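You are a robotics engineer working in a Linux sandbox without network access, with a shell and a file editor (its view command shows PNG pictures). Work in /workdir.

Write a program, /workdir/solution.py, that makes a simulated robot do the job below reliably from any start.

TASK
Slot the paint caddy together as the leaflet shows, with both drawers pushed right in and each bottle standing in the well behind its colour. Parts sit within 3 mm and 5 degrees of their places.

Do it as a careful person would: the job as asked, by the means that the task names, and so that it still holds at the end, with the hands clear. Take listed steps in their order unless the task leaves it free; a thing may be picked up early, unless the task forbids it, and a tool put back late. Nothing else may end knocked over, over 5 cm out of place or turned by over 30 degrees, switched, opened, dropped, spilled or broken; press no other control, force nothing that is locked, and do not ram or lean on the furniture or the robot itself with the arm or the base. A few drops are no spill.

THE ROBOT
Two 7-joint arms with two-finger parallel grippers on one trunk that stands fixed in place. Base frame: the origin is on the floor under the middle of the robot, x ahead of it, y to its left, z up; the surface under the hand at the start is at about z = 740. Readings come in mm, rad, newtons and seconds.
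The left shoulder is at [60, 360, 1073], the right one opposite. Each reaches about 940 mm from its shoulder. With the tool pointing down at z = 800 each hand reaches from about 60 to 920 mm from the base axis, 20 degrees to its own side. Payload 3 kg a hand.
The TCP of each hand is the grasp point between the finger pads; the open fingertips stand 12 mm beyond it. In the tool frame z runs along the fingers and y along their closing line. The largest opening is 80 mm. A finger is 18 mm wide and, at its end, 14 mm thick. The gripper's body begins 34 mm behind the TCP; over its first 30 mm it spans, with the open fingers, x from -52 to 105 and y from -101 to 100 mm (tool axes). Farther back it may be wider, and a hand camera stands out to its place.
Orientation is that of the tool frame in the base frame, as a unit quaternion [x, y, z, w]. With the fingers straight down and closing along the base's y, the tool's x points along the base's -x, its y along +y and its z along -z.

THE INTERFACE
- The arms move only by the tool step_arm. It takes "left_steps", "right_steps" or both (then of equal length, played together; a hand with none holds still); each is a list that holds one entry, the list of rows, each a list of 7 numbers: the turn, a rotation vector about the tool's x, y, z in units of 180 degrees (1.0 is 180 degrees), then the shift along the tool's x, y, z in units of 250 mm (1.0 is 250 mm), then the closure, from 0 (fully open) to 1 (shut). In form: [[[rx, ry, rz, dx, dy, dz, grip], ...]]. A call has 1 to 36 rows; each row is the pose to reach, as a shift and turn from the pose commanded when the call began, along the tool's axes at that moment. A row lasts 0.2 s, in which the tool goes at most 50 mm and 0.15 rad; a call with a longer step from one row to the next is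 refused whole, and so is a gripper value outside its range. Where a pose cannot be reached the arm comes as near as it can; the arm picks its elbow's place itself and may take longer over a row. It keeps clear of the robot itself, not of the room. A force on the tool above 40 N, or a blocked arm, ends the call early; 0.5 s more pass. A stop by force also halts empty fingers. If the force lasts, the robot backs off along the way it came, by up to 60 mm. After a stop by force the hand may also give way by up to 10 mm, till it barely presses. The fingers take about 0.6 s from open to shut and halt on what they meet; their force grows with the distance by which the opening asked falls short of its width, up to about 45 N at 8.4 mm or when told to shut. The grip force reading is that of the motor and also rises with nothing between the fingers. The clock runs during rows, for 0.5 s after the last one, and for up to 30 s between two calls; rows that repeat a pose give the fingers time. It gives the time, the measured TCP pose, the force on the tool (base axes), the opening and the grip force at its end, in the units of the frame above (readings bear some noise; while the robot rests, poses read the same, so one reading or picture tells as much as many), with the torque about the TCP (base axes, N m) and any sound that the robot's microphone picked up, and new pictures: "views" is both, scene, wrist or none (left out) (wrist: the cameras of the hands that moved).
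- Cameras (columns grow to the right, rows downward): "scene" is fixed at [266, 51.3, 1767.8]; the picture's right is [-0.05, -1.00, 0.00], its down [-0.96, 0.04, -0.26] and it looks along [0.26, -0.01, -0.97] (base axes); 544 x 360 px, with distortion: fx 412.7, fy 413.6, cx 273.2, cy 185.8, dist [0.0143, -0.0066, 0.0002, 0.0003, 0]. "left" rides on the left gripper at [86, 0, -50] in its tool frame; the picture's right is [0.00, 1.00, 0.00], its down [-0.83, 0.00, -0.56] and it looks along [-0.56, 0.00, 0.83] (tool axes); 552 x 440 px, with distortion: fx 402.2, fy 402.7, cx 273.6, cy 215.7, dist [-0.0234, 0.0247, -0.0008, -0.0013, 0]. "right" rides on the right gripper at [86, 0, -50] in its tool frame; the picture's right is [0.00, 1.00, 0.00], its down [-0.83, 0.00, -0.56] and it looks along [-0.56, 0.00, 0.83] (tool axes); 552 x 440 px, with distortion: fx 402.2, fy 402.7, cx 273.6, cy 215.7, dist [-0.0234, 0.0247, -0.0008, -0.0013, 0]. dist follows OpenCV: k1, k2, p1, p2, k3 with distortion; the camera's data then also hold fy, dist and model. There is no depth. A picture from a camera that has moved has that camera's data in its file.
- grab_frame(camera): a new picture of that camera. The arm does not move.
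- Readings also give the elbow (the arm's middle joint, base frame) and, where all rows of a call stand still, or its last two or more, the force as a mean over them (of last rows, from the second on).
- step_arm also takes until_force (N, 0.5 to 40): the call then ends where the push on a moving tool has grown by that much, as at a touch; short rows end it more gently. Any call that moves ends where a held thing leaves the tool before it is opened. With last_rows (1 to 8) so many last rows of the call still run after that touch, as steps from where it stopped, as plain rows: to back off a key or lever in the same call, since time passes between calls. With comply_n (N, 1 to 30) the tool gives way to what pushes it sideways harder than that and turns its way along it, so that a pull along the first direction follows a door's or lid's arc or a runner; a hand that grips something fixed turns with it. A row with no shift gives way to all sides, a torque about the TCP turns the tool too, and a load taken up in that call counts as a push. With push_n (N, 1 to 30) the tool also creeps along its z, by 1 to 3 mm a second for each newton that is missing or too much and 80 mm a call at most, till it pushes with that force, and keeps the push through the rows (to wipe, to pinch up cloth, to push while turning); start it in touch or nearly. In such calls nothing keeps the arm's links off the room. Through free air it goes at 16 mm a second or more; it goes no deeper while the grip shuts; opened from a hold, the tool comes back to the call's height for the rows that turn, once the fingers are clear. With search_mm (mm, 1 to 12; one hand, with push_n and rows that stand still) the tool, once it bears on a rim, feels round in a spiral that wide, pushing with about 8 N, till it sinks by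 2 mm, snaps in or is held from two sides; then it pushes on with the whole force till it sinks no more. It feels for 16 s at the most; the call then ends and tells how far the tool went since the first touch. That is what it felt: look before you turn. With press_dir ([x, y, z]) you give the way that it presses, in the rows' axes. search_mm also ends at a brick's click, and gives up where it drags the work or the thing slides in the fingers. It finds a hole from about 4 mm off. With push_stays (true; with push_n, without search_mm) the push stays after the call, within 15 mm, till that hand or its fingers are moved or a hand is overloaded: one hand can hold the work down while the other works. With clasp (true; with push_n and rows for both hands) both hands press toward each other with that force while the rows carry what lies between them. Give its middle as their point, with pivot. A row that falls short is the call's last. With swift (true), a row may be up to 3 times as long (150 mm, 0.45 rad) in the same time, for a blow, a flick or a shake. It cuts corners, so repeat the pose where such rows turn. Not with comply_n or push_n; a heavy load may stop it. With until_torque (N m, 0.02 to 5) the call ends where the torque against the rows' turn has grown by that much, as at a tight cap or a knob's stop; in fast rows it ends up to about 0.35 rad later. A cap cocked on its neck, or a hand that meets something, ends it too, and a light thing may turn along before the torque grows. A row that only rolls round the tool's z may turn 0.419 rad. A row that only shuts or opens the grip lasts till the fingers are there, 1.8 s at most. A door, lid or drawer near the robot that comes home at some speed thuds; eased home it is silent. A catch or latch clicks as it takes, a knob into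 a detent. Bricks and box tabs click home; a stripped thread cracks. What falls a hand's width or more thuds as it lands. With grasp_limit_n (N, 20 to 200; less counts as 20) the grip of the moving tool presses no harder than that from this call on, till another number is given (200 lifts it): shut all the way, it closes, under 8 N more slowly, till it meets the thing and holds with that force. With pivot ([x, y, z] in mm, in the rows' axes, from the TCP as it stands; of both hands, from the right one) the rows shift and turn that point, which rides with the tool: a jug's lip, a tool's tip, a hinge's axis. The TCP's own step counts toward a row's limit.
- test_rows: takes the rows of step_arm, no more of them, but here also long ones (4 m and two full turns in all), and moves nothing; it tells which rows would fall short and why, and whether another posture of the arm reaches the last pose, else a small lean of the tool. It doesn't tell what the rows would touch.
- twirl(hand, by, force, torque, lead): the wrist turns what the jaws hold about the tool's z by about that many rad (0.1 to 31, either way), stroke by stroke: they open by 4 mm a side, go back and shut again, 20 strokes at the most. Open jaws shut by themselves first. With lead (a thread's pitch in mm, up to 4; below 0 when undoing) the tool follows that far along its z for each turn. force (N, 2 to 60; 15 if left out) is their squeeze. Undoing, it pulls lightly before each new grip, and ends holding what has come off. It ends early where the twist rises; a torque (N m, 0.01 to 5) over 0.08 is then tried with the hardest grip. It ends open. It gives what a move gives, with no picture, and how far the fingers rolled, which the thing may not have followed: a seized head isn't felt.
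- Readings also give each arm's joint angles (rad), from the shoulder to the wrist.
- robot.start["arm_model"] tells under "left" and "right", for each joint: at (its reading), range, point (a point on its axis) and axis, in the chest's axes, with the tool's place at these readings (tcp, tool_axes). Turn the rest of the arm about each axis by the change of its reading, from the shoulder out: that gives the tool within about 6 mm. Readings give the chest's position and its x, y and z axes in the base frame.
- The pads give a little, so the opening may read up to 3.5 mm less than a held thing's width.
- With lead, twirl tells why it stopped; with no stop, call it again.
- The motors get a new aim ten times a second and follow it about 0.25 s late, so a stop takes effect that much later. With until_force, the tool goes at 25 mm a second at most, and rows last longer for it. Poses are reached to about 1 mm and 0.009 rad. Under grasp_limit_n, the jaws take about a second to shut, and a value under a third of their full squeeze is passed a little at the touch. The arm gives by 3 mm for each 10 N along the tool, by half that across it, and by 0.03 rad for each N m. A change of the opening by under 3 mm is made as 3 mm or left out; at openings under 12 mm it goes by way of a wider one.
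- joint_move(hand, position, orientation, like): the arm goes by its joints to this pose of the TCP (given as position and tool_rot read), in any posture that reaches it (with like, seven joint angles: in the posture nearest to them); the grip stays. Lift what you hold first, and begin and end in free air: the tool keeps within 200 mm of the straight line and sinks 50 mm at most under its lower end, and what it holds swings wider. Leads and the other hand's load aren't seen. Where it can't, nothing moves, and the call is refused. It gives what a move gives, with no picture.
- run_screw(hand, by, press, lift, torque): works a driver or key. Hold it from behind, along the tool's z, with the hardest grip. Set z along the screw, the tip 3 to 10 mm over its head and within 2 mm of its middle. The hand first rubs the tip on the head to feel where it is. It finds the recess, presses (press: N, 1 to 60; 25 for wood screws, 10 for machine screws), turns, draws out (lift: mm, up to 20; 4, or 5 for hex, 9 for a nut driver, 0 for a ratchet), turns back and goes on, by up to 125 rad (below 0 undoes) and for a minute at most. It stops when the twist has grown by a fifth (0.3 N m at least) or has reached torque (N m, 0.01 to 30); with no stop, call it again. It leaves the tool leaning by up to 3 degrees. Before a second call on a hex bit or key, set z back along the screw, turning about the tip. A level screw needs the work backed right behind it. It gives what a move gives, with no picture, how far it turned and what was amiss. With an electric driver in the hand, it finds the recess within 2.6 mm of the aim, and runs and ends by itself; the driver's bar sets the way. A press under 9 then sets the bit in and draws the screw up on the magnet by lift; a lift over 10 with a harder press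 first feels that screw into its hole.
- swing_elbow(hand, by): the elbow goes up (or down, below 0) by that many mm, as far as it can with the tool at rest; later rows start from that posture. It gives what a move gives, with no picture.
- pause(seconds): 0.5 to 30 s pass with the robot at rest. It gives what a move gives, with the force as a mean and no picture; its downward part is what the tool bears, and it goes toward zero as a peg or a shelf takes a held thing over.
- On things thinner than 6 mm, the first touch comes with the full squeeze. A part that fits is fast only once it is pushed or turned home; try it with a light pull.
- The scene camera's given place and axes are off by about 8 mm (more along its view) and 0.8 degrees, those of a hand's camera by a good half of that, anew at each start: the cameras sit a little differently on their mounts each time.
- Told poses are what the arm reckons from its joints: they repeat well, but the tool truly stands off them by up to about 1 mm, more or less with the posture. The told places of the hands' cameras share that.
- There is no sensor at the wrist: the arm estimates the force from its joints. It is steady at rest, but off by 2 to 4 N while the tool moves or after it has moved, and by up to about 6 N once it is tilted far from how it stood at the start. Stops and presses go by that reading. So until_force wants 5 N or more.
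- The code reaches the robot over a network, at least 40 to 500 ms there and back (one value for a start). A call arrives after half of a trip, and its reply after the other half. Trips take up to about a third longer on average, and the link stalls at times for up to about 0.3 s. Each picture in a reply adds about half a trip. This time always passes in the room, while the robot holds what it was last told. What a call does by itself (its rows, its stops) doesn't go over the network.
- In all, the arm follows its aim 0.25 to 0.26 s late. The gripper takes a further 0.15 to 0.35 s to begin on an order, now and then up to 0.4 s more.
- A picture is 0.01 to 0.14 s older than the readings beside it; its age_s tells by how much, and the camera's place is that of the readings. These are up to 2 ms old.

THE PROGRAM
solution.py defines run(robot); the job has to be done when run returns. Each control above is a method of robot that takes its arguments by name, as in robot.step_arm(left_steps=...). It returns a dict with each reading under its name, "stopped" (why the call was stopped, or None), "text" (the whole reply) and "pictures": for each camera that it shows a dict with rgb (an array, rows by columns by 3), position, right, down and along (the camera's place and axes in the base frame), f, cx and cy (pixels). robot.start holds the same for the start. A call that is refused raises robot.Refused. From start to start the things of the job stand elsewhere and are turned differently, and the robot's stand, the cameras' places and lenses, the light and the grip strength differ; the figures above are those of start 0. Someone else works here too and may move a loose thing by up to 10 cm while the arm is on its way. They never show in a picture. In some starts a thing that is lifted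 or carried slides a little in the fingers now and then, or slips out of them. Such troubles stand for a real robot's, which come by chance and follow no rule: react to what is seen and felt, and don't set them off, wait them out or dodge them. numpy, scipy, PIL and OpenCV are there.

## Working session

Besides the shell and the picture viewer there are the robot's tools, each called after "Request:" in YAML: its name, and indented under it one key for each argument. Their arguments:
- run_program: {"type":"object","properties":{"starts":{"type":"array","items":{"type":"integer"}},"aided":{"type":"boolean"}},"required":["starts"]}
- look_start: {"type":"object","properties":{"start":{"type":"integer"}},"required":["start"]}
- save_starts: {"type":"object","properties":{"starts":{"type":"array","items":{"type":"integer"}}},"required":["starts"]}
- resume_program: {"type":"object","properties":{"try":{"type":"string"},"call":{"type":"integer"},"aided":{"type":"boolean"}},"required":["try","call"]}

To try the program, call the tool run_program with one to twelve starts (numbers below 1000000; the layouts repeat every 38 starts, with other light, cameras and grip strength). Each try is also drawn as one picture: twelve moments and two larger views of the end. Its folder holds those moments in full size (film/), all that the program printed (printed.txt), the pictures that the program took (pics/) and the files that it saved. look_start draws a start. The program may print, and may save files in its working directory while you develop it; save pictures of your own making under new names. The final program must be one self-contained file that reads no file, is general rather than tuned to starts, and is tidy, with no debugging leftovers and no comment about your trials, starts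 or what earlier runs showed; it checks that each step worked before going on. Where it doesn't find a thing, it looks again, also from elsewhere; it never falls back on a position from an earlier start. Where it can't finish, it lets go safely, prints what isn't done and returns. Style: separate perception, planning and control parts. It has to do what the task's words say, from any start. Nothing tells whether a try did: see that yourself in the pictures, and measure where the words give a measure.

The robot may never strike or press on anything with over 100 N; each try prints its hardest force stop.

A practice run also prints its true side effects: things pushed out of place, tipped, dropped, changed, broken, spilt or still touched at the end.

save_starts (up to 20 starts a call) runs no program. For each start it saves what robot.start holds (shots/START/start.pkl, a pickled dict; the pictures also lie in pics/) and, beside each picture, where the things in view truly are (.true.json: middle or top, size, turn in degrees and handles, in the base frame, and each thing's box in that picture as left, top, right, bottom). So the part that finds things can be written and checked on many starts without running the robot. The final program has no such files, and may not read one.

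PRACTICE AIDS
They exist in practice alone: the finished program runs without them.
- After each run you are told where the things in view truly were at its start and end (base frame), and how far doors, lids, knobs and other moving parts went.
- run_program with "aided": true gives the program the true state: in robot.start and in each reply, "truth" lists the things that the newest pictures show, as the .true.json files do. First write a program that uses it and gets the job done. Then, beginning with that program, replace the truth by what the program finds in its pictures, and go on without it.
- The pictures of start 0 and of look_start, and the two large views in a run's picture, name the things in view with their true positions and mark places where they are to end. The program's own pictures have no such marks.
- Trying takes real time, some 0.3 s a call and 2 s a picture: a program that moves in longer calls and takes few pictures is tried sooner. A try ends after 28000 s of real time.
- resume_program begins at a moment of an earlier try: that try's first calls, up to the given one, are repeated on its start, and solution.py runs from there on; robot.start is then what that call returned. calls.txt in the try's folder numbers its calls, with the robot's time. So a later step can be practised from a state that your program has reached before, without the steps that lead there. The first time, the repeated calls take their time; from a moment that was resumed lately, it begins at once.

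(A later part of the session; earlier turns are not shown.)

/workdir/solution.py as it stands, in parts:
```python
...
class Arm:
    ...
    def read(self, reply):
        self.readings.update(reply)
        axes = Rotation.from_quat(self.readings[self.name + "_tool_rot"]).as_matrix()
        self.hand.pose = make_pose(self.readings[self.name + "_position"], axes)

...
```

```bash
cd /workdir && sed -n 1,290p src/f_plan.py
```

```text
# ======================================================================================
# Planning
# ======================================================================================

DOWN = turn(Y * np.pi)
CAMERA_AXIS = unit((-0.56, 0, 0.83))
OPEN = 80.0
FAST, STEADY, GENTLE = (45.0, 0.14), (25.0, 0.1), (10.0, 0.05)  # mm and rad per row
TRAVEL_LEVEL = TABLE + 90
BLOCKED = 6.0  # the cost of having to move a loose part out of the way


def tool_pose(point, yaw, pitch=0.0):
    """Fingers down with the camera facing yaw; with pitch they lean the way that it faces."""
    return shift(*point) @ turn(Z * yaw) @ turn(-Y * pitch) @ DOWN


def view_pose(point, distance, yaw, pitch):
    """The tool's pose at which its camera looks at a point from this far."""
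    axes = tool_pose((0, 0, 0), yaw, pitch)
    return shift(*(point - carry(axes, CAMERA_PLACE + distance * CAMERA_AXIS))) @ axes


def swing_and_yaw(pose):
    """A tool's attitude as a lean from the vertical (a rotation vector) and a turn about the vertical."""
    swing = unit(np.cross(-Z, pose[:3, 2])) * np.arccos(np.clip(-pose[2, 2], -1, 1))
    return swing, yaw_of(turn(-swing) @ pose @ DOWN)


def hand_boxes(opening):
    body = [box(46, 204, (-66, -34)), box(66, 204, (-100, -66)), box((-52, -23), 36, (-78, -42))]
    camera = [box((72, 108), 32, (-78, -44)), box((23, 100), 32, (-110, -70))]
    wrist = [box(96, 96, (-155, -100)), box(260, 260, (-290, -155))]
    return np.concatenate([finger_boxes(opening), body, camera, wrist])


def separation(poses, boxes, things):
    """For each pose and thing, how far at least the boxes at that pose stay from the thing."""
    middles, halves = boxes.mean(1), (boxes[:, 1] - boxes[:, 0]) / 2
    result = np.zeros((len(poses), len(things)))
    for k, thing in enumerate(things):
        theirs = thing.shape.boxes
        their_halves = (theirs[:, 1] - theirs[:, 0]) / 2
        relative = inv(thing.pose) @ poses
        axes = relative[:, :3, :3]
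        apart = (middles @ axes.swapaxes(1, 2) + relative[:, None, :3, 3])[:, :, None] - theirs.mean(1)
        on_their_axes = np.abs(apart) - their_halves - (halves @ np.abs(axes).swapaxes(1, 2))[:, :, None]
        on_own_axes = np.abs(apart @ axes[:, None]) - halves[:, None] - (their_halves @ np.abs(axes))[:, None]
        result[:, k] = np.maximum(on_their_axes, on_own_axes).max(3).min((1, 2))
    return result


def marker(pose, boxes):
    """A stand-in obstacle, for the other hand or for room that has to stay free."""
    return Thing("marker", Shape("marker", boxes), pose)


def raised(pose, boxes, level=TRAVEL_LEVEL):
    return shift(z=max(0.0, level - lowest(pose, boxes))) @ pose


def backed_off(tool, distance):
    """The tool's pose, drawn back as nearly upward as the plane of its pads allows."""
    across = tool[:3, 1]
    return shift(*distance * unit(Z - across[2] * across)) @ tool


class Reach:
    """What one arm can reach, worked out from its build with the elbow up."""

    def __init__(self, model, chest):
        points = np.array(model["point"])
        wrist = (points[5] - model["tcp"]) @ np.transpose(model["tool_axes"])
        self.shoulder = carry(chest, points[1])
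        self.side = np.sign(self.shoulder[1])
        self.upper, self.lower = np.linalg.norm(points[[3, 5]] - points[[1, 3]], axis=1)
        self.crank = np.arccos(abs(unit(points[5] - points[3]) @ model["axis"][4]))
        self.offset, self.length = np.hypot(*wrist[:2]), -wrist[2]
        rolls = np.array(model["range"][6]) * -np.dot(model["axis"][6], model["tool_axes"][2])
        self.roll_middle, self.roll_span = rolls.mean(), np.ptp(rolls) / 2

    def azimuth(self, point):
        return np.arctan2(point[1] - self.shoulder[1], point[0] - self.shoulder[0])

    def posture(self, poses):
        """For each pose: how far the arm is stretched (1 is straight), and the wrist's roll from mid-range."""
        axis = poses[:, :3, 2]
        flange = poses[:, :3, 3] - self.length * axis - self.shoulder
        forearm = ahead = unit(flange * (1, 1, 0))
        for _ in range(3):
            # The wrist's centre lies off the tool's axis, back along the forearm; "ahead" decides where they align.
            guide = forearm + 0.25 * ahead
            back = unit(axis * (guide * axis).sum(1, keepdims=True) - guide)
            wrist = flange + self.offset * back
            span, outward = np.linalg.norm(wrist, axis=1, keepdims=True), unit(wrist)
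            cosine = (span ** 2 + self.lower ** 2 - self.upper ** 2) / (2 * span * self.lower)
            dip = np.arccos(np.clip(cosine, -1, 1)) + self.crank
            forearm = np.cos(dip) * outward + np.sin(dip) * unit(outward * outward[:, 2:] - Z)
        roll = np.arctan2((back * poses[:, :3, 1]).sum(1), (back * poses[:, :3, 0]).sum(1))
        return span[:, 0] / (self.upper + self.lower), wrap(roll - self.roll_middle)

    def strain(self, poses):
        """A cost for each pose: 0 where it is easy to reach, infinite where it is out of reach."""
        stretch, roll = self.posture(poses)
        across = -self.side * poses[:, 1, 3]
        shares = np.array([(stretch - 0.9) / 0.096, (0.52 - stretch) / 0.14, (across - 100) / 160,
                           (np.abs(roll) - self.roll_span + rad(40)) / rad(33)])
        return np.where(shares.max(0) > 1, np.inf, 2 * (np.maximum(shares, 0) ** 3).sum(0))

    def line(self, start, end, pace=FAST):
        """Poses along the straight way to the end, turning the way that the wrist can."""
        (swing, yaw), (end_swing, end_yaw) = swing_and_yaw(start), swing_and_yaw(end)
        rolls = self.posture(np.array([start, end]))[1]
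        likely = self.azimuth(end[:3, 3]) - self.azimuth(start[:3, 3]) + rolls[1] - rolls[0]
        spin, way = likely + wrap(end_yaw - yaw - likely), (end - start)[:3, 3]
        count = int(max(np.linalg.norm(way) / pace[0], (abs(spin) + np.linalg.norm(end_swing - swing)) / pace[1])) + 1
        return [shift(*start[:3, 3] + s * way) @ turn(swing + s * (end_swing - swing)) @ tool_pose((0, 0, 0), yaw + s * spin)
                for s in np.arange(1, count + 1) / count]


def plan_travel(reach, start, end, boxes, obstacles):
    """Waypoints from start to end: up, across above all that stands on the table, and down."""
    def drawn_in(pose, by):
        return shift(*by * unit((reach.shoulder - pose[:3, 3]) * (1, 1, 0))) @ pose

    options = []
    for rise, inward in sorted(itertools.product((0, 25, 50, 85, 130, 200), (0, 80, 160)), key=sum):
        a, b = (raised(pose, boxes, TRAVEL_LEVEL + rise) for pose in (start, end))
        way = [a, drawn_in(a, inward), drawn_in(b, inward), b] if inward else [a, b]
        poses = np.array([a] + [p for leg in zip(way, way[1:]) for p in reach.line(*leg, (15, 0.1))])
        room = np.minimum(separation(poses, boxes, obstacles).min(1, initial=99), lowest(poses, boxes) - TRAVEL_LEVEL + 25)
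        unreachable = np.isinf(reach.strain(poses[1:])).mean()
        options.append((min(room.min(), 15) - 30 * unreachable, way + [end]))
        if options[-1][0] >= 15:
            break
    return max(options, key=lambda option: option[0])[1]


def plan_view(arm, world, point, distance, yaw, pitch):
    """A free, reachable pose that is as like the wanted view of the point as can be, and its cost."""
    changes = np.array(list(itertools.product((0, 50, 100, 170), rad(np.arange(-90, 91, 15)), rad((-15, 0, 15)))))
    poses = np.array([view_pose(point, distance + d, yaw + y, pitch + p) for d, y, p in changes])
    boxes = arm.boxes()
    free = (separation(poses, boxes, world.obstacles()).min(1, initial=99) > 25) & (lowest(poses, boxes) > TRAVEL_LEVEL + 10)
    costs = np.where(free, np.abs(changes) @ (0.01, 1.5, 2.0) + arm.reach.strain(poses), np.inf)
    return poses[costs.argmin()], costs.min()


@dataclass(eq=False)
class Grasp:
    """A way to hold a part: the tool's pose in the part's frame, the width between the pads, and a cost."""
    pose: np.ndarray
    width: float
    opening: float
    cost: float = 0.0


def leaning_grasps(point, yaw, width, opening, pitches, cost=0.0):
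    """Grasps that lean about the closing line, with the fingertips no lower than in the upright one."""
    grasps = []
    for pitch in rad(pitches):
        dip = 10 * abs(np.sin(pitch)) + 12 * (np.cos(pitch) - 1)
        grasps.append(Grasp(shift(z=dip) @ tool_pose(point, yaw, pitch), width, opening, cost + abs(pitch) * 2))
    return grasps


def lying_grasps(point, up, across, width, depths):
    """Grasps over a face that is up when the part lies, with the fingertips reaching these depths below it."""
    face = make_pose(point, np.c_[np.cross(across, up), across, up])
    return [Grasp(face @ g.pose, width, g.opening, g.cost) for depth, yaw in itertools.product(depths, (0, np.pi))
            for g in leaning_grasps((0, 0, 12 - depth), yaw, width, min(width + 18, OPEN), LEANS[:5], 4 / depth)]


LEANS = (0, -15, 15, -30, 30, -42, 42)
# Long parts are held off their middle toward the camera, which then sees past their end.
FITTING_GRASPS = {
    SHORT_PANEL: leaning_grasps((0, 0, 14), 0, 6, 24, LEANS),
    BACK_PANEL: [g for x in (-26, -42) for g in leaning_grasps((x, 0, 14), 0, 6, 24, LEANS, -(26 + x) / 50)],
    TOP: [g for side, x in itertools.product((1, -1), (19, 40)) for g in leaning_grasps(
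        (-side * x, WELL_Y, 22), (1 - side) * np.pi / 2, 36, 56, (0, -15, 15, -30), (x - 19) / 50)],
    DRAWER: [Grasp(tool_pose((0, -21, 36), -np.pi / 2, rad(-15)), 58, 76)],
    BOTTLE: leaning_grasps((0, 0, 49), 0, 24, 48, (0, -15, 15)) + leaning_grasps((0, 0, 49), 0, 24, 48, (-30, 30), 1.0),
}
MOVING_GRASPS = {
    TOP: [g for x, yaw in itertools.product((-45, -19, 19, 45), (0, np.pi)) for g in leaning_grasps(
        (x, WELL_Y, 22), yaw, 36, 56, LEANS, abs(x) / 50)],
    DRAWER: [g for yaw, width in ((-90, 58), (90, 58), (0, 66), (180, 66)) for g in leaning_grasps(
        (0, 0, 40), rad(yaw), width, min(width + 18, OPEN), LEANS, (width - 58) / 16)],
    BOTTLE: leaning_grasps((0, 0, 49), 0, 24, 48, LEANS),
}
RESCUE_GRASPS = {
    SHORT_PANEL: [g for z, across, width in ((0, X, 66), (12, X, 66), (0, Z, 60))
                  for g in lying_grasps((0, 3, z), Y, across, width, (4.4, 7, 12))] + lying_grasps((33, 0, 0), X, Y, 6, (18,)),
    BACK_PANEL: [g for x, width in ((0, 60), (28, 60), (56, 44))
                 for g in lying_grasps((x, 3, 0), Y, Z, width, (4.4, 7, 12))] + lying_grasps((69, 0, 0), X, Y, 6, (18,)),
    DRAWER: [g for up, across in itertools.product((X, -X, Y, -Y, -Z), (X, Y, Z)) if not up @ across
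             for g in lying_grasps(21 * Z + up * (29, 33, 21), up, across, across @ (58, 66, 42), (16,))],
    BOTTLE: [g for z in (18, 10) for g in lying_grasps((12, 0, z), X, Y, 24, (21.5, 18))],
}


def alike(poses, shape):
    """For each pose of a part, all those in which it looks the same."""
    return np.array(poses)[:, None] @ shape.symmetry


def crowding(world, poses, boxes, obstacles):
    """A cost for how close the boxes come to things at each pose, and which loose parts are in their way."""
    apart = separation(poses, boxes, obstacles)
    loose = np.array([world.is_loose(thing) for thing in obstacles])
    blocked = apart < np.where(loose, 5, 1)
    costs = np.where(blocked, np.where(loose, BLOCKED, np.inf), 0.6 * np.clip(1 - apart / 15, 0, 1) ** 2).sum(1)
    return costs, blocked


def blockers(world, poses, boxes, obstacles):
    return [thing for thing, hit in zip(obstacles, crowding(world, poses, boxes, obstacles)[1].any(0)) if hit]


def hand_costs(arm, world, poses, opening, obstacles):
    """The cost of bringing the open hand down to each of the poses (in an array of any shape)."""
    flat, boxes = poses.reshape(-1, 4, 4), hand_boxes(opening)
    costs = np.maximum(arm.reach.strain(flat), arm.reach.strain(shift(z=80) @ flat))
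    costs[lowest(flat, boxes) < TABLE + 1.5] = np.inf
    possible = np.isfinite(costs)
    if possible.any():
        costs[possible] += crowding(world, flat[possible], boxes, obstacles)[0]
    return costs.reshape(poses.shape[:-2])


def pick_costs(arms, world, thing, poses, grasps, obstacles):
    """For each pose of a part, the cost of the best way to take it there."""
    poses = alike(poses, thing.shape)
    return np.min([hand_costs(arm, world, poses @ grasp.pose, grasp.opening, obstacles).min(1) + grasp.cost
                   for arm, grasp in itertools.product(arms, grasps)], axis=0)


@dataclass
class Transfer:
    """How a part gets from one place to another. Its pose at each end is the one of its alike poses that suits.

    If the other hand takes it over at the goal, that is the onward transfer.
    """
    cost: float
    arm: object = None
    grasp: Grasp = None
    source: np.ndarray = None
    goal: np.ndarray = None
    onward: object = None

    def legs(self):
        return [self] if self.onward is None else [self, self.onward]


def plan_transfers(arms, world, thing, sources, goals, grasps, goal_costs=0.0):
    """For each source, the cheapest way to carry the thing from there to one of the goals."""
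    sources, goals, obstacles = alike(sources, thing.shape), alike(goals, thing.shape), world.obstacles(thing)
    best = [Transfer(np.inf)] * len(sources)
    for arm, grasp in itertools.product(arms, grasps) if len(goals) else ():
        picks = hand_costs(arm, world, sources @ grasp.pose, grasp.opening, obstacles) + grasp.cost
        if (picks.min(1) < [transfer.cost for transfer in best]).any():
            places = hand_costs(arm, world, goals @ grasp.pose, grasp.opening, obstacles) + np.reshape(goal_costs, (-1, 1))
            index = np.unravel_index(places.argmin(), places.shape)
            for k, costs in enumerate(picks + places[index]):
                if costs.min() < best[k].cost:
                    best[k] = Transfer(costs.min(), arm, grasp, sources[k, costs.argmin()], goals[index])
    return best


# The room that the caddy takes up, and that the hand needs before it to put the drawers in.
WORK_SPACE = np.array([box(190, (-50, 60), (0, 100)), box(210, (-135, -40), (0, 100)),
                       box(290, (-175, -40), (50, 100)), box(340, (-110, 145), (92, 130))])


def at_site(world, boxes):
    """A marker at the caddy's site, as a list that is empty till the site is chosen."""
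    return [] if world.site is None else [marker(world.site, boxes)]


def free_spots(world, thing, keep_out, count=40):
    """Roomy places on the mat near a part, in several turns each, and a cost for each."""
    points = FLOOR_PLAN[::5, ::5].reshape(-1, 3)
    points = points[(np.abs(points[:, 1]) < 380) & (points[:, 0] > 330)]
    radius = np.linalg.norm(thing.shape.corners[:, :2], axis=1).max()
    poses, column = np.array([shift(*point) for point in points]), np.array([box(1, 1, (0, 60))])
    obstacles = [*world.obstacles(thing), *keep_out, *at_site(world, WORK_SPACE)]
    room = np.minimum(separation(poses, column, obstacles).min(1), world.room(points) - 20) - radius
    costs = np.linalg.norm(points - thing.pose[:3, 3], axis=1) / 200 + 3 * np.clip(1 - room / 70, 0, 1) ** 2
    order = [k for k in costs.argsort() if room[k] > 12]
    chosen = order[:count // 2] + order[count // 2::6][:count // 2]
```

```bash
cd /workdir && sed -n 290,545p src/f_plan.py
```

```text
    chosen = order[:count // 2] + order[count // 2::6][:count // 2]
    turns = spins(1 if thing.shape is BOTTLE else 12)
    return (poses[chosen][:, None] @ turns).reshape(-1, 4, 4), np.repeat(costs[chosen], len(turns))


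def resting_places(arms, world, thing, keep_out=()):
    """Where a part can wait for its turn, and a cost for each: a panel in the holder, any other on the mat."""
    if thing.shape.kind == "panel":
        slots = world.holder.pose @ np.reshape(world.empty_places(thing, world.holder), (-1, 4, 4))
        return slots, crowding(world, slots, thing.shape.boxes, world.obstacles(thing, world.holder))[0]
    spots, costs = free_spots(world, thing, keep_out)
    obstacles = world.obstacles(thing) + at_site(world, CADDY.boxes)
    return spots, costs + np.minimum(pick_costs(arms, world, thing, spots, FITTING_GRASPS[thing.shape][:1], obstacles), 4)


def plan_parking(arms, world, thing, keep_out=(), goals=None):
    """How to set a loose part down elsewhere: out of the way, or where it can be taken on to one of the goals."""
    spots, costs = resting_places(arms, world, thing, keep_out)
    if goals is not None:
        costs = costs + [onward.cost for onward in plan_transfers(arms, world, thing, spots, goals, FITTING_GRASPS[thing.shape])]
    return plan_transfers(arms, world, thing, [thing.pose], spots, MOVING_GRASPS[thing.shape], costs)[0]


def is_hemmed_in(arms, world, thing):
    """Whether the finished caddy would keep the hands from a part that they can take now."""
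    now, later = (pick_costs(arms, world, thing, [thing.pose], MOVING_GRASPS[thing.shape], world.obstacles(thing) + extra)[0]
                  for extra in ([], at_site(world, CADDY.boxes)))
    return later > now + 3


def best_goal(arm, world, thing, grasp, goals, goal_costs):
    """The goal that is cheapest for a part held in this way, and its cost."""
    goals = alike(goals, thing.shape)
    if not goals.size:
        return None, np.inf
    costs = hand_costs(arm, world, goals @ grasp.pose, grasp.opening, world.obstacles(thing))
    costs += np.reshape(goal_costs, (len(goals), -1))
    return goals.reshape(-1, 4, 4)[costs.argmin()], costs.min()


def plan_laying_down(arm, world):
    """A pose for the held part just above a free spot, in whatever way it hangs from fingers that point down."""
    spots, costs = free_spots(world, arm.held, ())
    tools = (spots[:, None] @ spins(4) @ DOWN @ shift(*-arm.held.local[:3, 3])).reshape(-1, 4, 4)
    tools[:, 2, 3] += TABLE + 2 - lowest(tools, arm.boxes())
    costs = np.repeat(costs, 4) + hand_costs(arm, world, tools, arm.grasp.opening, world.obstacles())
    return (tools[costs.argmin()] if len(costs) else arm.pose) @ arm.held.local


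STAND_OFF = 160.0
MEETINGS = np.array(list(itertools.product((430, 500, 570), rad((0, -25, 25)), rad((0, -20, -40)), rad((0, -15, 15)))))
MEETING_POSES = np.array([shift(x, 0, TABLE + 260) @ turn(Z * yaw) @ turn(Y * pitch) @ turn(X * roll)
                          for x, yaw, pitch, roll in MEETINGS])


def plan_meeting(giver, taker, given, taken):
    """Where a part goes from one hand to the other, given both tools' poses in its frame, and the cost."""
    down, across = unit(given[:3, 2] + taken[:3, 2]), taker.reach.side * unit(given[:3, 2] - taken[:3, 2])
    poses = MEETING_POSES @ inv(make_pose((given + taken)[:3, 3] / 2, np.c_[np.cross(down, across), across, -down]))
    costs = 0.5 * np.abs(MEETINGS[:, 1:]).sum(1)
    for arm, tool in ((giver, given), (taker, taken)):
        costs = costs + np.maximum(arm.reach.strain(poses @ tool), arm.reach.strain(poses @ tool @ shift(z=-STAND_OFF)))
        costs[lowest(poses @ tool, hand_boxes(OPEN)) < TABLE + 170] = np.inf
    return poses[costs.argmin()], costs.min()


def rescue_picks(arm, world, thing, count=16):
    """The cheapest ways for a hand to pick up a part as it lies."""
    sources, obstacles, picks = alike([thing.pose], thing.shape)[0], world.obstacles(thing), []
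    for grasp in RESCUE_GRASPS.get(thing.shape, []):
        for source in sources[(sources @ grasp.pose)[:, 2, 2] < -0.6]:
            way = np.array([backed_off(source @ grasp.pose, distance) for distance in (0, 15, 30)])
            cost = hand_costs(arm, world, way, grasp.opening, obstacles).max() + grasp.cost + abs(way[0, 2, 1])
            picks.append(Transfer(cost, arm, grasp, source))
    return sorted((pick for pick in picks if np.isfinite(pick.cost)), key=lambda pick: pick.cost)[:count]


def plan_rescue(arms, world, thing):
    """How a fallen part is stood up again: by one hand if it can, or else by handing it to the other."""
    goals, goal_costs = resting_places(arms, world, thing)
    grasps, symmetry = MOVING_GRASPS.get(thing.shape, FITTING_GRASPS[thing.shape]), thing.shape.symmetry
    best = plan_transfers(arms, world, thing, [thing.pose], goals, grasps, goal_costs)[0]
    for giver, taker in (arms, arms[::-1]):
        places = [(grasp, *best_goal(taker, world, thing, grasp, goals, goal_costs)) for grasp in grasps]
        for pick, (grasp, goal, place_cost) in itertools.product(rescue_picks(giver, world, thing), places):
            cost, giving = 2 + pick.cost + place_cost + grasp.cost, [marker(pick.grasp.pose, hand_boxes(pick.grasp.opening))]
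            for flip in symmetry[np.abs(symmetry[:, :3, :3] @ grasp.pose[:3, 2] @ pick.grasp.pose[:3, 2] + 0.2) < 0.35]:
                way = np.array([flip @ grasp.pose @ shift(z=-distance) for distance in (0, 25, 50)])
                if cost < best.cost and (room := separation(way, hand_boxes(grasp.opening), giving).min()) > 4:
                    meeting, strain = plan_meeting(giver, taker, pick.grasp.pose, way[0])
                    if (total := cost + strain + 5 / room) < best.cost:
                        onward = Transfer(place_cost, taker, grasp, meeting @ flip, goal)
                        best = Transfer(total, giver, pick.grasp, pick.source, meeting, onward)
    return best


@dataclass
class Drag:
    """How a part that cannot be taken where it lies is pushed along the table with the fingertips."""
    cost: float
    arm: object = None
    opening: float = 0.0
    start: np.ndarray = None
    way: np.ndarray = None


HOOK_GAP = 5.0


def hooks(thing):
    """Ways to set the fingertips behind a face or an edge: the push's direction, the opening and the tool's poses."""
    level_axis = thing.pose[:3, np.abs(thing.pose[2, :3]).argmin()]
    frames = turn(Z * np.arctan2(level_axis[1], level_axis[0])) @ spins(8)
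    sides = [(frame, 4) for frame in frames[::2]] + [(frame, 2) for frame in frames[1::2] if thing.fallen]
    for points, (frame, count) in itertools.product(carry(thing.pose, thing.shape.corners).reshape(-1, 8, 3), sides):
        points = carry(inv(frame), points)
        face = points[points[:, 0].argsort()[:count]]
        levels = [z for z in (TABLE + 1.6, TABLE + BASE_HEIGHT + 1.6, face[:, 2].min() + 2) if z < face[:, 2].mean()]
        for yaws, opening in (((0, 180), np.clip(np.ptp(face[:, 1]) - 40, 0, 70)), ((-90, 90), 0.0)):
            tips, poses = corners(finger_boxes(opening)[::3]), []
            for z, yaw, lean in itertools.product(levels, rad(yaws), rad((0, -14, 14, -28, 28, -40, 40))):
                tool = tool_pose((0, 0, 0), yaw, lean)
                x = face[:, 0].min() - HOOK_GAP - carry(tool, tips)[:, 0].max()
                poses.append(frame @ shift(x, face[:, 1].mean(), z - carry(tool, tips)[:, 2].min()) @ tool)
            if poses:
                yield frame[:3, 0], opening, np.array(poses)


def plan_drag(arms, world, thing, onward):
    """The push after which the next step is cheapest; onward gives that step's cost as things then stand."""
    before, obstacles, options = thing.pose, world.obstacles(*thing.family()), []
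    loose = np.array([world.is_loose(other) for other in obstacles])
    for (direction, opening, starts), arm in itertools.product(hooks(thing), arms):
        costs = hand_costs(arm, world, starts, opening, obstacles) + 2 * np.arccos(np.clip(-starts[:, 2, 2], -1, 1))
        costs[separation(starts, hand_boxes(opening), thing.family()).min(1) < 1.5] = np.inf
        for distance in (20, 35, 55, 75, 100):
            ends = shift(*(distance + HOOK_GAP) * direction) @ starts
            costs = np.maximum(costs, hand_costs(arm, world, ends, opening, obstacles))
            swept = np.array([shift(*share * distance * direction) @ before for share in np.linspace(0, 1, 5)])
            apart = separation(swept, thing.shape.boxes, obstacles)
            struck = (apart < np.minimum(3, apart[0] - 1.5)).any(0)
            room, room_before = (world.room(carry(pose, thing.shape.corners)).min() for pose in swept[[-1, 0]])
            if np.isinf(costs.min()) or (struck & ~loose).any() or room < min(12, room_before + 1):
                break
            cost = distance / 100 + costs.min() + BLOCKED * struck.sum()
            options.append(Drag(cost, arm, opening, starts[costs.argmin()], distance * direction))
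    best, judged = Drag(np.inf), set()
    for drag in sorted(options, key=lambda option: option.cost):
        if drag.cost < best.cost and tuple(drag.way.round()) not in judged:
            judged.add(tuple(drag.way.round()))
            thing.pose = shift(*drag.way) @ before
            drag.cost += onward()
            best = min(best, drag, key=lambda option: option.cost)
    thing.pose = before
    return best


def rescue_cost(arms, world, thing):
    """The cost of standing a fallen part up; where there is no way yet, a high one that falls with the room round it."""
    room = np.minimum(separation(thing.pose[None], thing.shape.boxes, world.obstacles(thing)), 80)
    return min(plan_rescue(arms, world, thing).cost, 30 + 10 * ((1 - room / 80) ** 2).sum())


PUSH_LEAN = rad(-28)


def pushing_pose(x, y):
    """In the caddy's frame: shut fingers lean in under the top, with their leading edge at x, y."""
    return tool_pose((x, y, BASE_HEIGHT + 14), -np.pi / 2, PUSH_LEAN) @ shift(-9, 0, -12)


DRAWER_OUT, DRAWER_LET_GO = shift(0, -78, 1), shift(0, -30, 1)


def drawer_way(side, height):
    """From a drawer's place: its poses as it goes in, one corner first, which leaves more room for error."""
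    return np.array([shift(side * x, y, height) @ turn(Z * side * rad(yaw)) @ shift(-side * 29, -33)
                     for x, y, yaw in ((26.5, -45, 7), (26.5, -30.5, 7), (30.3, -30.5, 7), (30.5, -29, 0), (29, -24, 0))])


def base_sites(arms, world):
    """Poses for the base, its present one first, and how badly each suits the building for reach and room."""
    sites = np.array([world.base.pose] + [flat_pose(x, y, rad(yaw)) for x, y, yaw in itertools.product(
        range(380, 721, 20), range(-160, 161, 20), range(-135, -44, 15))])
    outline = np.c_[rectangle(170, 175, 0, -35), np.zeros(4)]
    outline = np.vstack([outline, (outline + np.roll(outline, 1, 0)) / 2, outline.mean(0)])
    room = world.room(outline @ sites[:, :3, :3].swapaxes(1, 2) + sites[:, None, :3, 3]).min(1)
    costs = np.where(room > 10, np.clip(1 - room / 40, 0, 1), np.inf)
    keys = [pushing_pose(x, -60) for x in DRAWER_X] + [tool_pose((0, 0, 100), np.pi / 2)]
    strains = np.array([[arm.reach.strain(sites @ key) for key in keys] for arm in arms])
    costs += np.minimum(strains, 4).sum((0, 1)) + np.where(np.isinf(strains).all(0).any(0), np.inf, 0)
    return sites, costs + crowding(world, sites, WORK_SPACE, world.obstacles(*world.base.family()))[0]


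def holder_sites(arms, world):
    """Poses for the holder, its present one and some a little off it, and how hard its panels are to reach there."""
    holder = world.holder
    sites = np.array([holder.pose] + [shift(*distance * spin[:3, 0]) @ holder.pose for distance in (18, 34) for spin in spins(12)])
    costs = [pick_costs(arms, world, panel, sites @ panel.local, FITTING_GRASPS[panel.shape], [world.leaflet])
             for panel in holder.children]
    return sites, np.maximum(np.max(costs, axis=0) - 1, 0)


def slide_paths(start, sites, count):
    """Ways to each site: it turns either way round, and before, while or after it shifts."""
    even = np.linspace(0, 1, count)
    early, late = np.minimum(2 * even, 1), np.maximum(2 * even - 1, 0)
    short = wrap(np.arctan2(sites[:, 1, 0], sites[:, 0, 0]) - yaw_of(start))
    paths = np.tile(np.eye(4), (len(sites), 6, count, 1, 1))
    timings = ((even, even), (early, late), (late, early))
    for k, (spin, (shifting, turning)) in enumerate(itertools.product((short, short - np.sign(short) * 2 * np.pi), timings)):
        yaws = yaw_of(start) + spin[:, None] * turning
        paths[:, k, :, :3, :3] = Rotation.from_rotvec(yaws.reshape(-1, 1) * Z).as_matrix().reshape(-1, count, 3, 3)
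        paths[:, k, :, :3, 3] = start[:3, 3] + ((sites - start)[:, None, :3, 3] * (1, 1, 0)) * shifting[:, None]
    return paths


@dataclass
class Slide:
    """How the base or the holder is slid along the table by a panel that stands in it."""
    cost: float
    arm: object = None
    grasp: Grasp = None
    path: np.ndarray = None


def plan_slide(arms, world, handle, sites, costs):
    """The best of the sites and the way there; no arm is named if the first one, the present, does well enough."""
    carrier, count = handle.parent, 25
    obstacles, best = world.obstacles(*carrier.family()), Slide(costs[0] - 1)
    costs = costs + np.linalg.norm((sites - carrier.pose)[:, :2, 3], axis=1) / 400
    chosen = costs.argsort()[:150]
    paths = slide_paths(carrier.pose, sites[chosen], count)
    apart = separation(paths.reshape(-1, 4, 4), carrier.shape.boxes, obstacles).reshape(-1, count, len(obstacles))
    loose = np.array([world.is_loose(thing) for thing in obstacles])
    grazed = (apart < np.minimum(12, apart[:, :1] - 1)).any(1)
    turned = np.abs(wrap(np.diff(np.arctan2(paths[..., 1, 0], paths[..., 0, 0])))).sum(-1)
    totals = (costs[chosen, None] + 0.2 * turned).ravel() + np.where(grazed, np.where(loose, BLOCKED, np.inf), 0).sum(1)
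    totals[world.room(paths[..., :3, 3]).min(-1).ravel() < min(90, world.room(carrier.pose[:3, 3]) - 10)] = np.inf
    grasps = [Grasp(spin @ g.pose, g.width, g.opening, g.cost) for g in FITTING_GRASPS[handle.shape] for spin in spins(2)]
    others = [thing for thing in carrier.family() if thing is not handle]
    grasps = [g for g in grasps if separation((handle.pose @ g.pose)[None], hand_boxes(g.opening), others).min() > 1]
    for k, arm, grasp in itertools.product(totals.argsort()[:200], arms, grasps):
        if totals[k] + grasp.cost < best.cost:
            path = paths.reshape(-1, count, 4, 4)[k]
            hands = hand_costs(arm, world, path @ handle.local @ grasp.pose, grasp.opening, obstacles)
            best = min(best, Slide(totals[k] + grasp.cost + hands.max(), arm, grasp, path), key=lambda slide: slide.cost)
    return best


def misfit(thing, target):
    """How far the corners of a part are from those of its target, across the way that it goes in."""
    errors = carry(inv(target) @ thing.pose, thing.shape.corners) - thing.shape.corners
    return np.abs(errors[:, [0, 2] if thing.shape is DRAWER else [0, 1]]).max()
```

```bash
cd /workdir && cat src/b_parts.py; cat dev/build.py; cat dev/lib1.py
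```

```text
# ======================================================================================
# Part models
# ======================================================================================

def rectangle(width, depth, x=0.0, y=0.0):
    return np.array([(-1, -1), (1, -1), (1, 1), (-1, 1)]) * (width / 2, depth / 2) + (x, y)


def circle(radius, x=0.0, y=0.0, sides=24):
    angles = np.arange(sides) * 2 * np.pi / sides
    return radius / np.cos(np.pi / sides) * np.c_[np.cos(angles), np.sin(angles)] + (x, y)


class Shape:
    """A rigid part: boxes that fill it, and sample points along its square edges.

    Each sample has the normals and widths of its two faces, and a sign: 1 on a ridge, -1 in a fold.
    """

    def __init__(self, kind, boxes):
        self.kind = kind
        self.boxes = self.hiding = np.array(boxes)
        self.corners = self.landmarks = corners(self.boxes)
        self.symmetry = spins(1)
        self.samples = np.zeros((0, 12))

    def mismatch(self, a, b):
        """How far the part at one pose stands out from the part at another."""
        return np.linalg.norm(carry(a, self.landmarks)[:, None] - carry(b, self.landmarks), axis=2).min(1).max()

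    def filling(self):
        """Points spread through the part."""
        return np.array([point for low, high in self.boxes for point in itertools.product(*(
            np.linspace(a + 3, b - 3, int((b - a) / 14) + 2) if b - a > 9 else [(a + b) / 2] for a, b in zip(low, high)))])

    def girdle(self):
        """Points that lie closely round the part, where it is widest."""
        low, high = self.corners.min(0), self.corners.max(0)
        ring = np.array([(a, b) for a, b in itertools.product(np.linspace(-1, 1, 7), repeat=2) if max(abs(a), abs(b)) == 1])
        return np.insert(ring, (high - low).argmin(), 0, axis=1) * ((high - low) / 2 + 6) + (low + high) / 2

    def add_edge(self, start, end, normals, widths, sign=1):
        length = np.linalg.norm(end - start)
        count = max(1, round(length / (3 if length > 10 else 1.5)))
        for share in (np.arange(count) + 0.75) / (count + 0.5):
            row = np.r_[start + share * (end - start), normals[0], normals[1], widths, sign]
            self.samples = np.vstack([self.samples, row])

    def add_rim(self, outline, level, wall, facing=1, sign=1, axes=np.eye(3)):
        """Edges round a flat face; the outline runs anticlockwise round material, clockwise round a hole."""
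        points = np.c_[outline, np.full(len(outline), level)] @ axes
        for start, end in zip(points, np.roll(points, -1, 0)):
            outward = unit(np.cross(end - start, np.cross(axes[0], axes[1])))
            self.add_edge(start, end, (facing * axes[2], outward), (20, wall), sign)

    def add_prism(self, outline, low, high, on_face=False, axes=np.eye(3)):
        """Edges of an extruded outline, which may stand on another face of the part."""
        self.add_rim(outline, high, high - low, axes=axes)
        self.add_rim(outline, low, high - low, *((1, -1) if on_face else (-1, 1)), axes=axes)
        points = np.c_[outline, np.zeros(len(outline))] @ axes
        normal = np.cross(axes[0], axes[1])
        for before, point, after in zip(np.roll(points, 1, 0), points, np.roll(points, -1, 0)):
            sides = np.array([point - before, after - point])
            self.add_edge(point + low * axes[2], point + high * axes[2], unit(np.cross(sides, normal)),
                          np.linalg.norm(sides, axis=1), np.sign(np.cross(*sides) @ normal))

    def edges(self, eye, up):
        """The edges that face the eye: points, tangents, and for the rim of a lit face the way into it."""
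        points, normals = self.samples[:, :3], self.samples[:, 3:9].reshape(-1, 2, 3)
        widths, ridge = self.samples[:, 9:11], self.samples[:, 11] > 0
        distance = np.linalg.norm(eye - points, axis=1, keepdims=True)
        facing = np.einsum("nkj,nj->nk", normals, (eye - points) / distance)
        tangents = np.cross(normals[:, 0], normals[:, 1])
        lit = (normals @ up > 0.7) & (facing > 0.1)
        inward = -self.samples[:, 11:] * (lit[:, :, None] * normals[:, ::-1]).sum(1)
        broad = (facing * widths / distance).max(1) > 0.016
        outline = ridge & ((facing > 0).sum(1) == 1) & (broad | (np.abs(tangents @ up) > 0.5))
        crease = ridge & (facing > 0.2).all(1)
        keep = lit.any(1) & (ridge | (facing > 0.1).all(1)) | outline | crease
        return points[keep], tangents[keep], inward[keep]


class Bottle(Shape):
    """A turned part, whose edges depend on where it is seen from."""

    PROFILE = np.array([(12, 3), (12, 46), (8, 54), (8.8, 54), (8.8, 64), (5, 67), (3.5, 78)], float)

    def __init__(self):
        super().__init__("bottle", [box(24, 24, (0, 50)), box(18, 18, (50, 65)), box(9, 9, (65, 78))])
        self.hiding = self.boxes * (0.7, 0.7, 1)
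        self.landmarks = np.outer((0, 78), Z)
        self.symmetry = spins(24)

    def edges(self, eye, up):
        toward = unit([eye[0], eye[1], 0])
        across = np.cross(Z, toward)
        away = np.hypot(eye[0], eye[1])
        points, tangents = [], []
        for k in (0, 3, 5):
            (r0, z0), (r1, z1) = self.PROFILE[k:k + 2]
            slope = (r1 - r0) / (z1 - z0)
            cosine = (r0 + slope * (eye[2] - z0)) / max(away, 1e-3)
            if abs(cosine) < 0.8:
                for side, z in itertools.product((-1, 1), np.arange(z0 + 1.5, z1 - 1, 2.0)):
                    spoke = cosine * toward + side * np.sqrt(1 - cosine ** 2) * across
                    points.append((r0 + slope * (z - z0)) * spoke + z * Z)
                    tangents.append(unit(slope * spoke + Z))
        for radius, z, side in ((3.5, 78, -1), (9, 64, -1), (9, 54, 1), (12.3, 35, 1), (12.3, 16.8, 1), (12, 2, 1)):
            for angle in np.linspace(-1, 1, 4 + int(radius / 2)):
                spoke = side * np.cos(angle) * toward + np.sin(angle) * across
                if side < 0 or away > 3 * radius:
                    points.append(radius * spoke + z * Z)
                    tangents.append(np.cross(Z, spoke))
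        return np.array(points), np.array(tangents), np.zeros((len(points), 3))


BASE_HEIGHT, PANEL_HEIGHT, PLATE, BLOCK, TAB = 16.0, 44.0, 8.0, 22.0, 8.0
PANEL_LEVEL, TOP_LEVEL = BASE_HEIGHT + PANEL_HEIGHT / 2, BASE_HEIGHT + PANEL_HEIGHT
SLOT_X, SLOT_Y, BACK_SLOT_Y = (-66.0, 0.0, 66.0), -4.0, 33.0
WELL_X, WELL_Y, DOT_Y = (-38.0, 0.0, 38.0), -4.0, -32.5
DRAWER_X, DRAWER_Y = (-33.0, 33.0), -3.0
HOLDER_Y = (-63.0, -21.0, 21.0, 63.0)


def slotted_board(kind, boxes, height, slots):
    shape = Shape(kind, boxes)
    shape.add_prism(rectangle(150, 86), 0, height)
    for x in slots:
        shape.add_rim(rectangle(6.5, 30.5, x, SLOT_Y)[::-1], height, 8)
    shape.add_rim(rectangle(80.5, 6.5, 0, BACK_SLOT_Y)[::-1], height, 8)
    return shape


def top_shape():
    block = box(114, (WELL_Y - 18, WELL_Y + 18), (PLATE, BLOCK))
    shape = slotted_board("top", [box(150, 86, (0, PLATE)), block], PLATE, SLOT_X[::2])
    shape.add_prism(rectangle(114, 36, 0, WELL_Y), PLATE, BLOCK, on_face=True)
    for x in WELL_X:
        shape.add_rim(circle(12.8, x, WELL_Y)[::-1], BLOCK, 15)
        shape.add_rim(circle(6.4, x, DOT_Y, 12)[::-1], PLATE, 1)
    return shape


def panel_shape(kind, length, tab):
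    """A panel about its middle: x along it, y through it, z from one bevelled tab to the other."""
    shape = Shape(kind, [box(length, 6, PANEL_HEIGHT), box(tab, 6, 60)])
    shape.hiding = shape.boxes - [[[0]], [[2]]] * np.array([-Z, Z])
    shape.symmetry = np.vstack([spins(2), spins(2) @ turn(X * np.pi)])
    side = [(tab / 2, -28), (tab / 2, -22), (length / 2, -22), (length / 2, 22), (tab / 2, 22), (tab / 2, 28)]
    shape.add_prism(np.vstack([side, -np.array(side)]), -3, 3, axes=np.array([X, Z, -Y]))
    shape.samples = shape.samples[np.abs(shape.samples[:, 2]) < 27.9]
    for face, end in itertools.product((-Y, Y), (-Z, Z)):
        middle = 3 * face + 28 * end
        shape.add_edge(middle - tab / 2 * X, middle + tab / 2 * X, (0.8 * face + 0.6 * end, face), (20, 20))
    return shape


def drawer_shape():
    """An open box; its white, notched front is toward -y."""
    walls = [box((26 * s, 29 * s), 66, (0, 42)) for s in (-1, 1)] + [box(58, (30, 33), (0, 42))]
    shape = Shape("drawer", walls + [box(58, (-33, -30), (0, 42)), box(58, 66, (0, 3))])
    shape.add_prism(rectangle(58, 66), 0, 42)
    shape.add_rim(rectangle(52, 60)[::-1], 42, 39)
    x, y, z = shape.samples[:, :3].T
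    shape.samples = shape.samples[~((np.abs(x) < 13) & (y < -29) & (z > 41))]
    return shape


def holder_shape():
    shape = Shape("holder", [box(150, 160, (0, BASE_HEIGHT))])
    shape.add_prism(rectangle(150, 160), 0, BASE_HEIGHT)
    for y, length in zip(HOLDER_Y, (30.5, 30.5, 30.5, 80.5)):
        shape.add_rim(rectangle(length, 6.5, 0, y)[::-1], BASE_HEIGHT, 8)
    return shape


def leaflet_shape(ends=(-450, 450)):
    """The leaflet as a leaning wall: z runs up it from its lower edge, and it is read from -y."""
    return Shape("leaflet", [box(ends, (-6, 200), (0, 300))])


LEAFLET_LEAN = rad(25)
BASE = slotted_board("base", [box(150, 86, (0, BASE_HEIGHT))], BASE_HEIGHT, SLOT_X)
TOP, DRAWER, HOLDER, BOTTLE = top_shape(), drawer_shape(), holder_shape(), Bottle()
SHORT_PANEL, BACK_PANEL = panel_shape("panel", 66, 30), panel_shape("panel", 138, 80)
CADDY = Shape("caddy", [box(150, 86, (0, TOP_LEVEL + PLATE)), box(114, (WELL_Y - 18, WELL_Y + 18), (TOP_LEVEL, 146))])

# The places for each kind of part, in the frame of what carries it.
PLACES = {
    BASE: {SHORT_PANEL: [shift(x, SLOT_Y, PANEL_LEVEL) @ turn(Z * np.pi / 2) for x in SLOT_X],
           BACK_PANEL: [shift(0, BACK_SLOT_Y, PANEL_LEVEL)],
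           TOP: [shift(z=TOP_LEVEL)],
           DRAWER: [shift(x, DRAWER_Y, BASE_HEIGHT) for x in DRAWER_X],
           BOTTLE: [shift(x, WELL_Y, TOP_LEVEL + PLATE) for x in WELL_X]},
    HOLDER: {SHORT_PANEL: [shift(0, y, PANEL_LEVEL) for y in HOLDER_Y[:3]],
             BACK_PANEL: [shift(0, HOLDER_Y[3], PANEL_LEVEL)]},
}


class Thing:
    """One part in the room. A part that is seated in another one moves with it."""

    def __init__(self, name, shape, pose=np.eye(4), colour=None):
        self.name, self.shape, self.colour = name, shape, colour
        self.parent, self.children = None, []
        self.local, self.fallen = pose, False

    @property
    def pose(self):
        return self.local if self.parent is None else self.parent.pose @ self.local

    @pose.setter
    def pose(self, pose):
        self.local = pose if self.parent is None else inv(self.parent.pose) @ pose

    @property
    def upright(self):
        return self.pose[2, 2] > 0.97

    def seat(self, parent, local):
        self.unseat()
        self.parent, self.local, self.fallen = parent, local, False
        parent.children.append(self)

    def unseat(self):
        if self.parent is not None:
            self.local = self.pose
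            self.parent.children.remove(self)
            self.parent = None

    def family(self):
        return [self] + [t for child in self.children for t in child.family()]

    def root(self):
        return self if self.parent is None else self.parent.root()


# build.py [run call [extra.py]] : dev build, optionally resuming
import sys,glob,pickle,base64,zlib
src=''.join(open(f).read() for f in sorted(glob.glob('/workdir/src/*.py'))); hooks=open('/workdir/dev/hooks.py').read()
a=[x for x in sys.argv[1:] if not x.endswith('.py')]; extra=''.join(open(x).read() for x in sys.argv[1:] if x.endswith('.py'))
if a:
    rec=pickle.load(open(glob.glob(f'/workdir/runs/{a[0]}*')[0]+'/rec.pkl','rb')); n=int(a[1]); enc=lambda o:base64.b64encode(zlib.compress(pickle.dumps(o)))
    st=rec['states'].get(n) or [v[13] for v in rec['views'] if v[2]==n][0]
    hooks=hooks.replace('RESUME = None',f'RESUME = ({n},{enc(st)},{enc(rec["static"])})')
open('/workdir/solution.py','w').write(src+hooks+extra)
exec(open('/workdir/dev/tools.py').read())
def arms_of(run):
    st=rec_of(run)[1]['static']; out=[]
    for n in ('right','left'):
        a=FakeArm(n,st); out.append(a)
    return out
def last_view(run,n=10**6): return [v[2] for v in rec_of(run)[1]['views'] if v[2]<=n][-1]
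```

```bash
cd /workdir && cp -r src tmp/src_ctx7 && cat src/*.py > solution.py && python -c "import ast;ast.parse(open('solution.py').read())" && wc solution.py
```

```text
  2442  15220 125236 solution.py
```

Request:
run_program:
  starts: [38,43]

```text
start 38: the program ran to its end; ended at 440 s after 265 calls; force stops 0; side effects: none; picture: runs/030_start38/film.png
truly, at the start (base frame, mm): slotted caddy base middle [506.0, 57.0, 748.0], turned -8.0 degrees; short upright panel middle [533.0, 224.0, 778.0], turned -55.0 degrees; short upright panel middle [567.0, 248.0, 778.0], turned -55.0 degrees; short upright panel middle [602.0, 272.0, 778.0], turned -55.0 degrees; long back panel middle [636.0, 296.0, 778.0], turned -55.0 degrees; caddy top middle [711.0, -199.0, 751.0], turned -86.0 degrees; small caddy drawer middle [451.0, -110.0, 761.0], turned 26.0 degrees; small caddy drawer middle [578.0, -227.0, 761.0], turned -92.0 degrees; sealed red wash middle [663.0, 25.0, 779.0], turned -91.0 degrees; sealed green wash middle [718.0, -76.0, 779.0], turned 150.0 degrees; sealed blue wash middle [622.0, -53.0, 779.0], turned -6.0 degrees; panel holder middle [585.0, 260.0, 748.0], turned -55.0 degrees; paint caddy leaflet middle [895.0, 26.0, 873.0], turned -86.0 degrees; pink mould half middle [580.0, 510.0, 749.0], turned -97.0 degrees; clamp bar middle [680.0, 475.0, 745.0], turned -87.0 degrees
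truly, at the end (base frame, mm): slotted caddy base middle [483.0, 82.0, 748.0], turned -59.0 degrees; short upright panel middle [479.0, 80.0, 778.0], turned -149.0 degrees; short upright panel middle [514.0, 24.0, 778.0], turned 32.0 degrees; short upright panel middle [445.0, 136.0, 778.0], turned 31.0 degrees; long back panel middle [511.0, 100.0, 778.0], turned -59.0 degrees; caddy top middle [483.0, 82.0, 812.0], turned -58.0 degrees; small caddy drawer middle [463.0, 109.0, 777.0], turned -58.0 degrees; small caddy drawer middle [497.0, 53.0, 777.0], turned -59.0 degrees; sealed red wash middle [459.0, 112.0, 848.0], turned -153.0 degrees; sealed green wash middle [480.0, 81.0, 848.0], turned -88.0 degrees; sealed blue wash middle [500.0, 48.0, 848.0], turned -37.0 degrees; model barrel middle [475.0, -615.0, 752.0], turned -90.0 degrees; pink mould half middle [580.0, 510.0, 749.0], turned -97.0 degrees; figurine middle [565.0, -605.0, 753.0], turned -75.0 degrees; brown box left front ear middle [464.0, -714.0, 741.0], turned to -0.0 degrees (shut 90.0, open 0.0); model altar middle [655.0, -610.0, 750.0], turned -99.0 degrees
truly, parts that move: brown box left side turns from 90 (shut) to 0 (open) degrees: -0 at the start, -0 to -0 on the way, -0 at the end; brown box left front ear turns from 90 (shut) to 0 (open) degrees: -0 at the start, -0 to -0 on the way, -0 at the end
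The caddy is put together.

start 43: the program ran to its end; ended at 600 s after 300 calls; force stops 0; side effects: none; picture: runs/030_start43/film.png
truly, at the start (base frame, mm): slotted caddy base middle [634.0, -101.0, 748.0], turned -127.0 degrees; short upright panel middle [608.0, 109.0, 778.0], turned -83.0 degrees; short upright panel middle [649.0, 115.0, 778.0], turned -83.0 degrees; short upright panel middle [691.0, 120.0, 778.0], turned -83.0 degrees; long back panel middle [733.0, 125.0, 778.0], turned -83.0 degrees; caddy top middle [755.0, -434.0, 751.0], turned -47.0 degrees; small caddy drawer middle [472.0, -178.0, 761.0], turned -105.0 degrees; small caddy drawer middle [451.0, -341.0, 761.0], turned -129.0 degrees; sealed red wash middle [617.0, -301.0, 779.0], turned -61.0 degrees; sealed green wash middle [673.0, -308.0, 779.0], turned 155.0 degrees; sealed blue wash middle [455.0, -1.0, 779.0], turned 20.0 degrees; panel holder middle [670.0, 117.0, 748.0], turned -83.0 degrees; clamp bar middle [680.0, 325.0, 745.0], turned -87.0 degrees; pink mould half middle [580.0, 360.0, 749.0], turned -97.0 degrees; sealed casting stone tub middle [950.0, 205.0, 813.0], turned -98.0 degrees; brass thumb nut middle [739.0, 505.0, 747.0], turned 90.0 degrees
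truly, at the end (base frame, mm): slotted caddy base middle [664.0, -100.0, 748.0], turned -90.0 degrees; short upright panel middle [660.0, -100.0, 778.0], turned 0.0 degrees; short upright panel middle [660.0, -34.0, 778.0], turned 0.0 degrees; short upright panel middle [659.0, -166.0, 778.0], turned 0.0 degrees; long back panel middle [697.0, -100.0, 778.0], turned -90.0 degrees; caddy top middle [664.0, -99.0, 812.0], turned -90.0 degrees; small caddy drawer middle [661.0, -67.0, 777.0], turned -90.0 degrees; small caddy drawer middle [660.0, -133.0, 777.0], turned -90.0 degrees; sealed green wash middle [661.0, -99.0, 848.0], turned -72.0 degrees; sealed blue wash middle [661.0, -138.0, 849.0], turned -24.0 degrees; pink mould half middle [580.0, 360.0, 749.0], turned -97.0 degrees; mould clamp base middle [625.0, 540.0, 774.0], turned -90.0 degrees; model barrel middle [475.0, -765.0, 752.0], turned -90.0 degrees; blue mould half middle [580.0, 710.0, 749.0], turned -85.0 degrees
top: the top has slipped out of the fingers
The caddy is put together.
```

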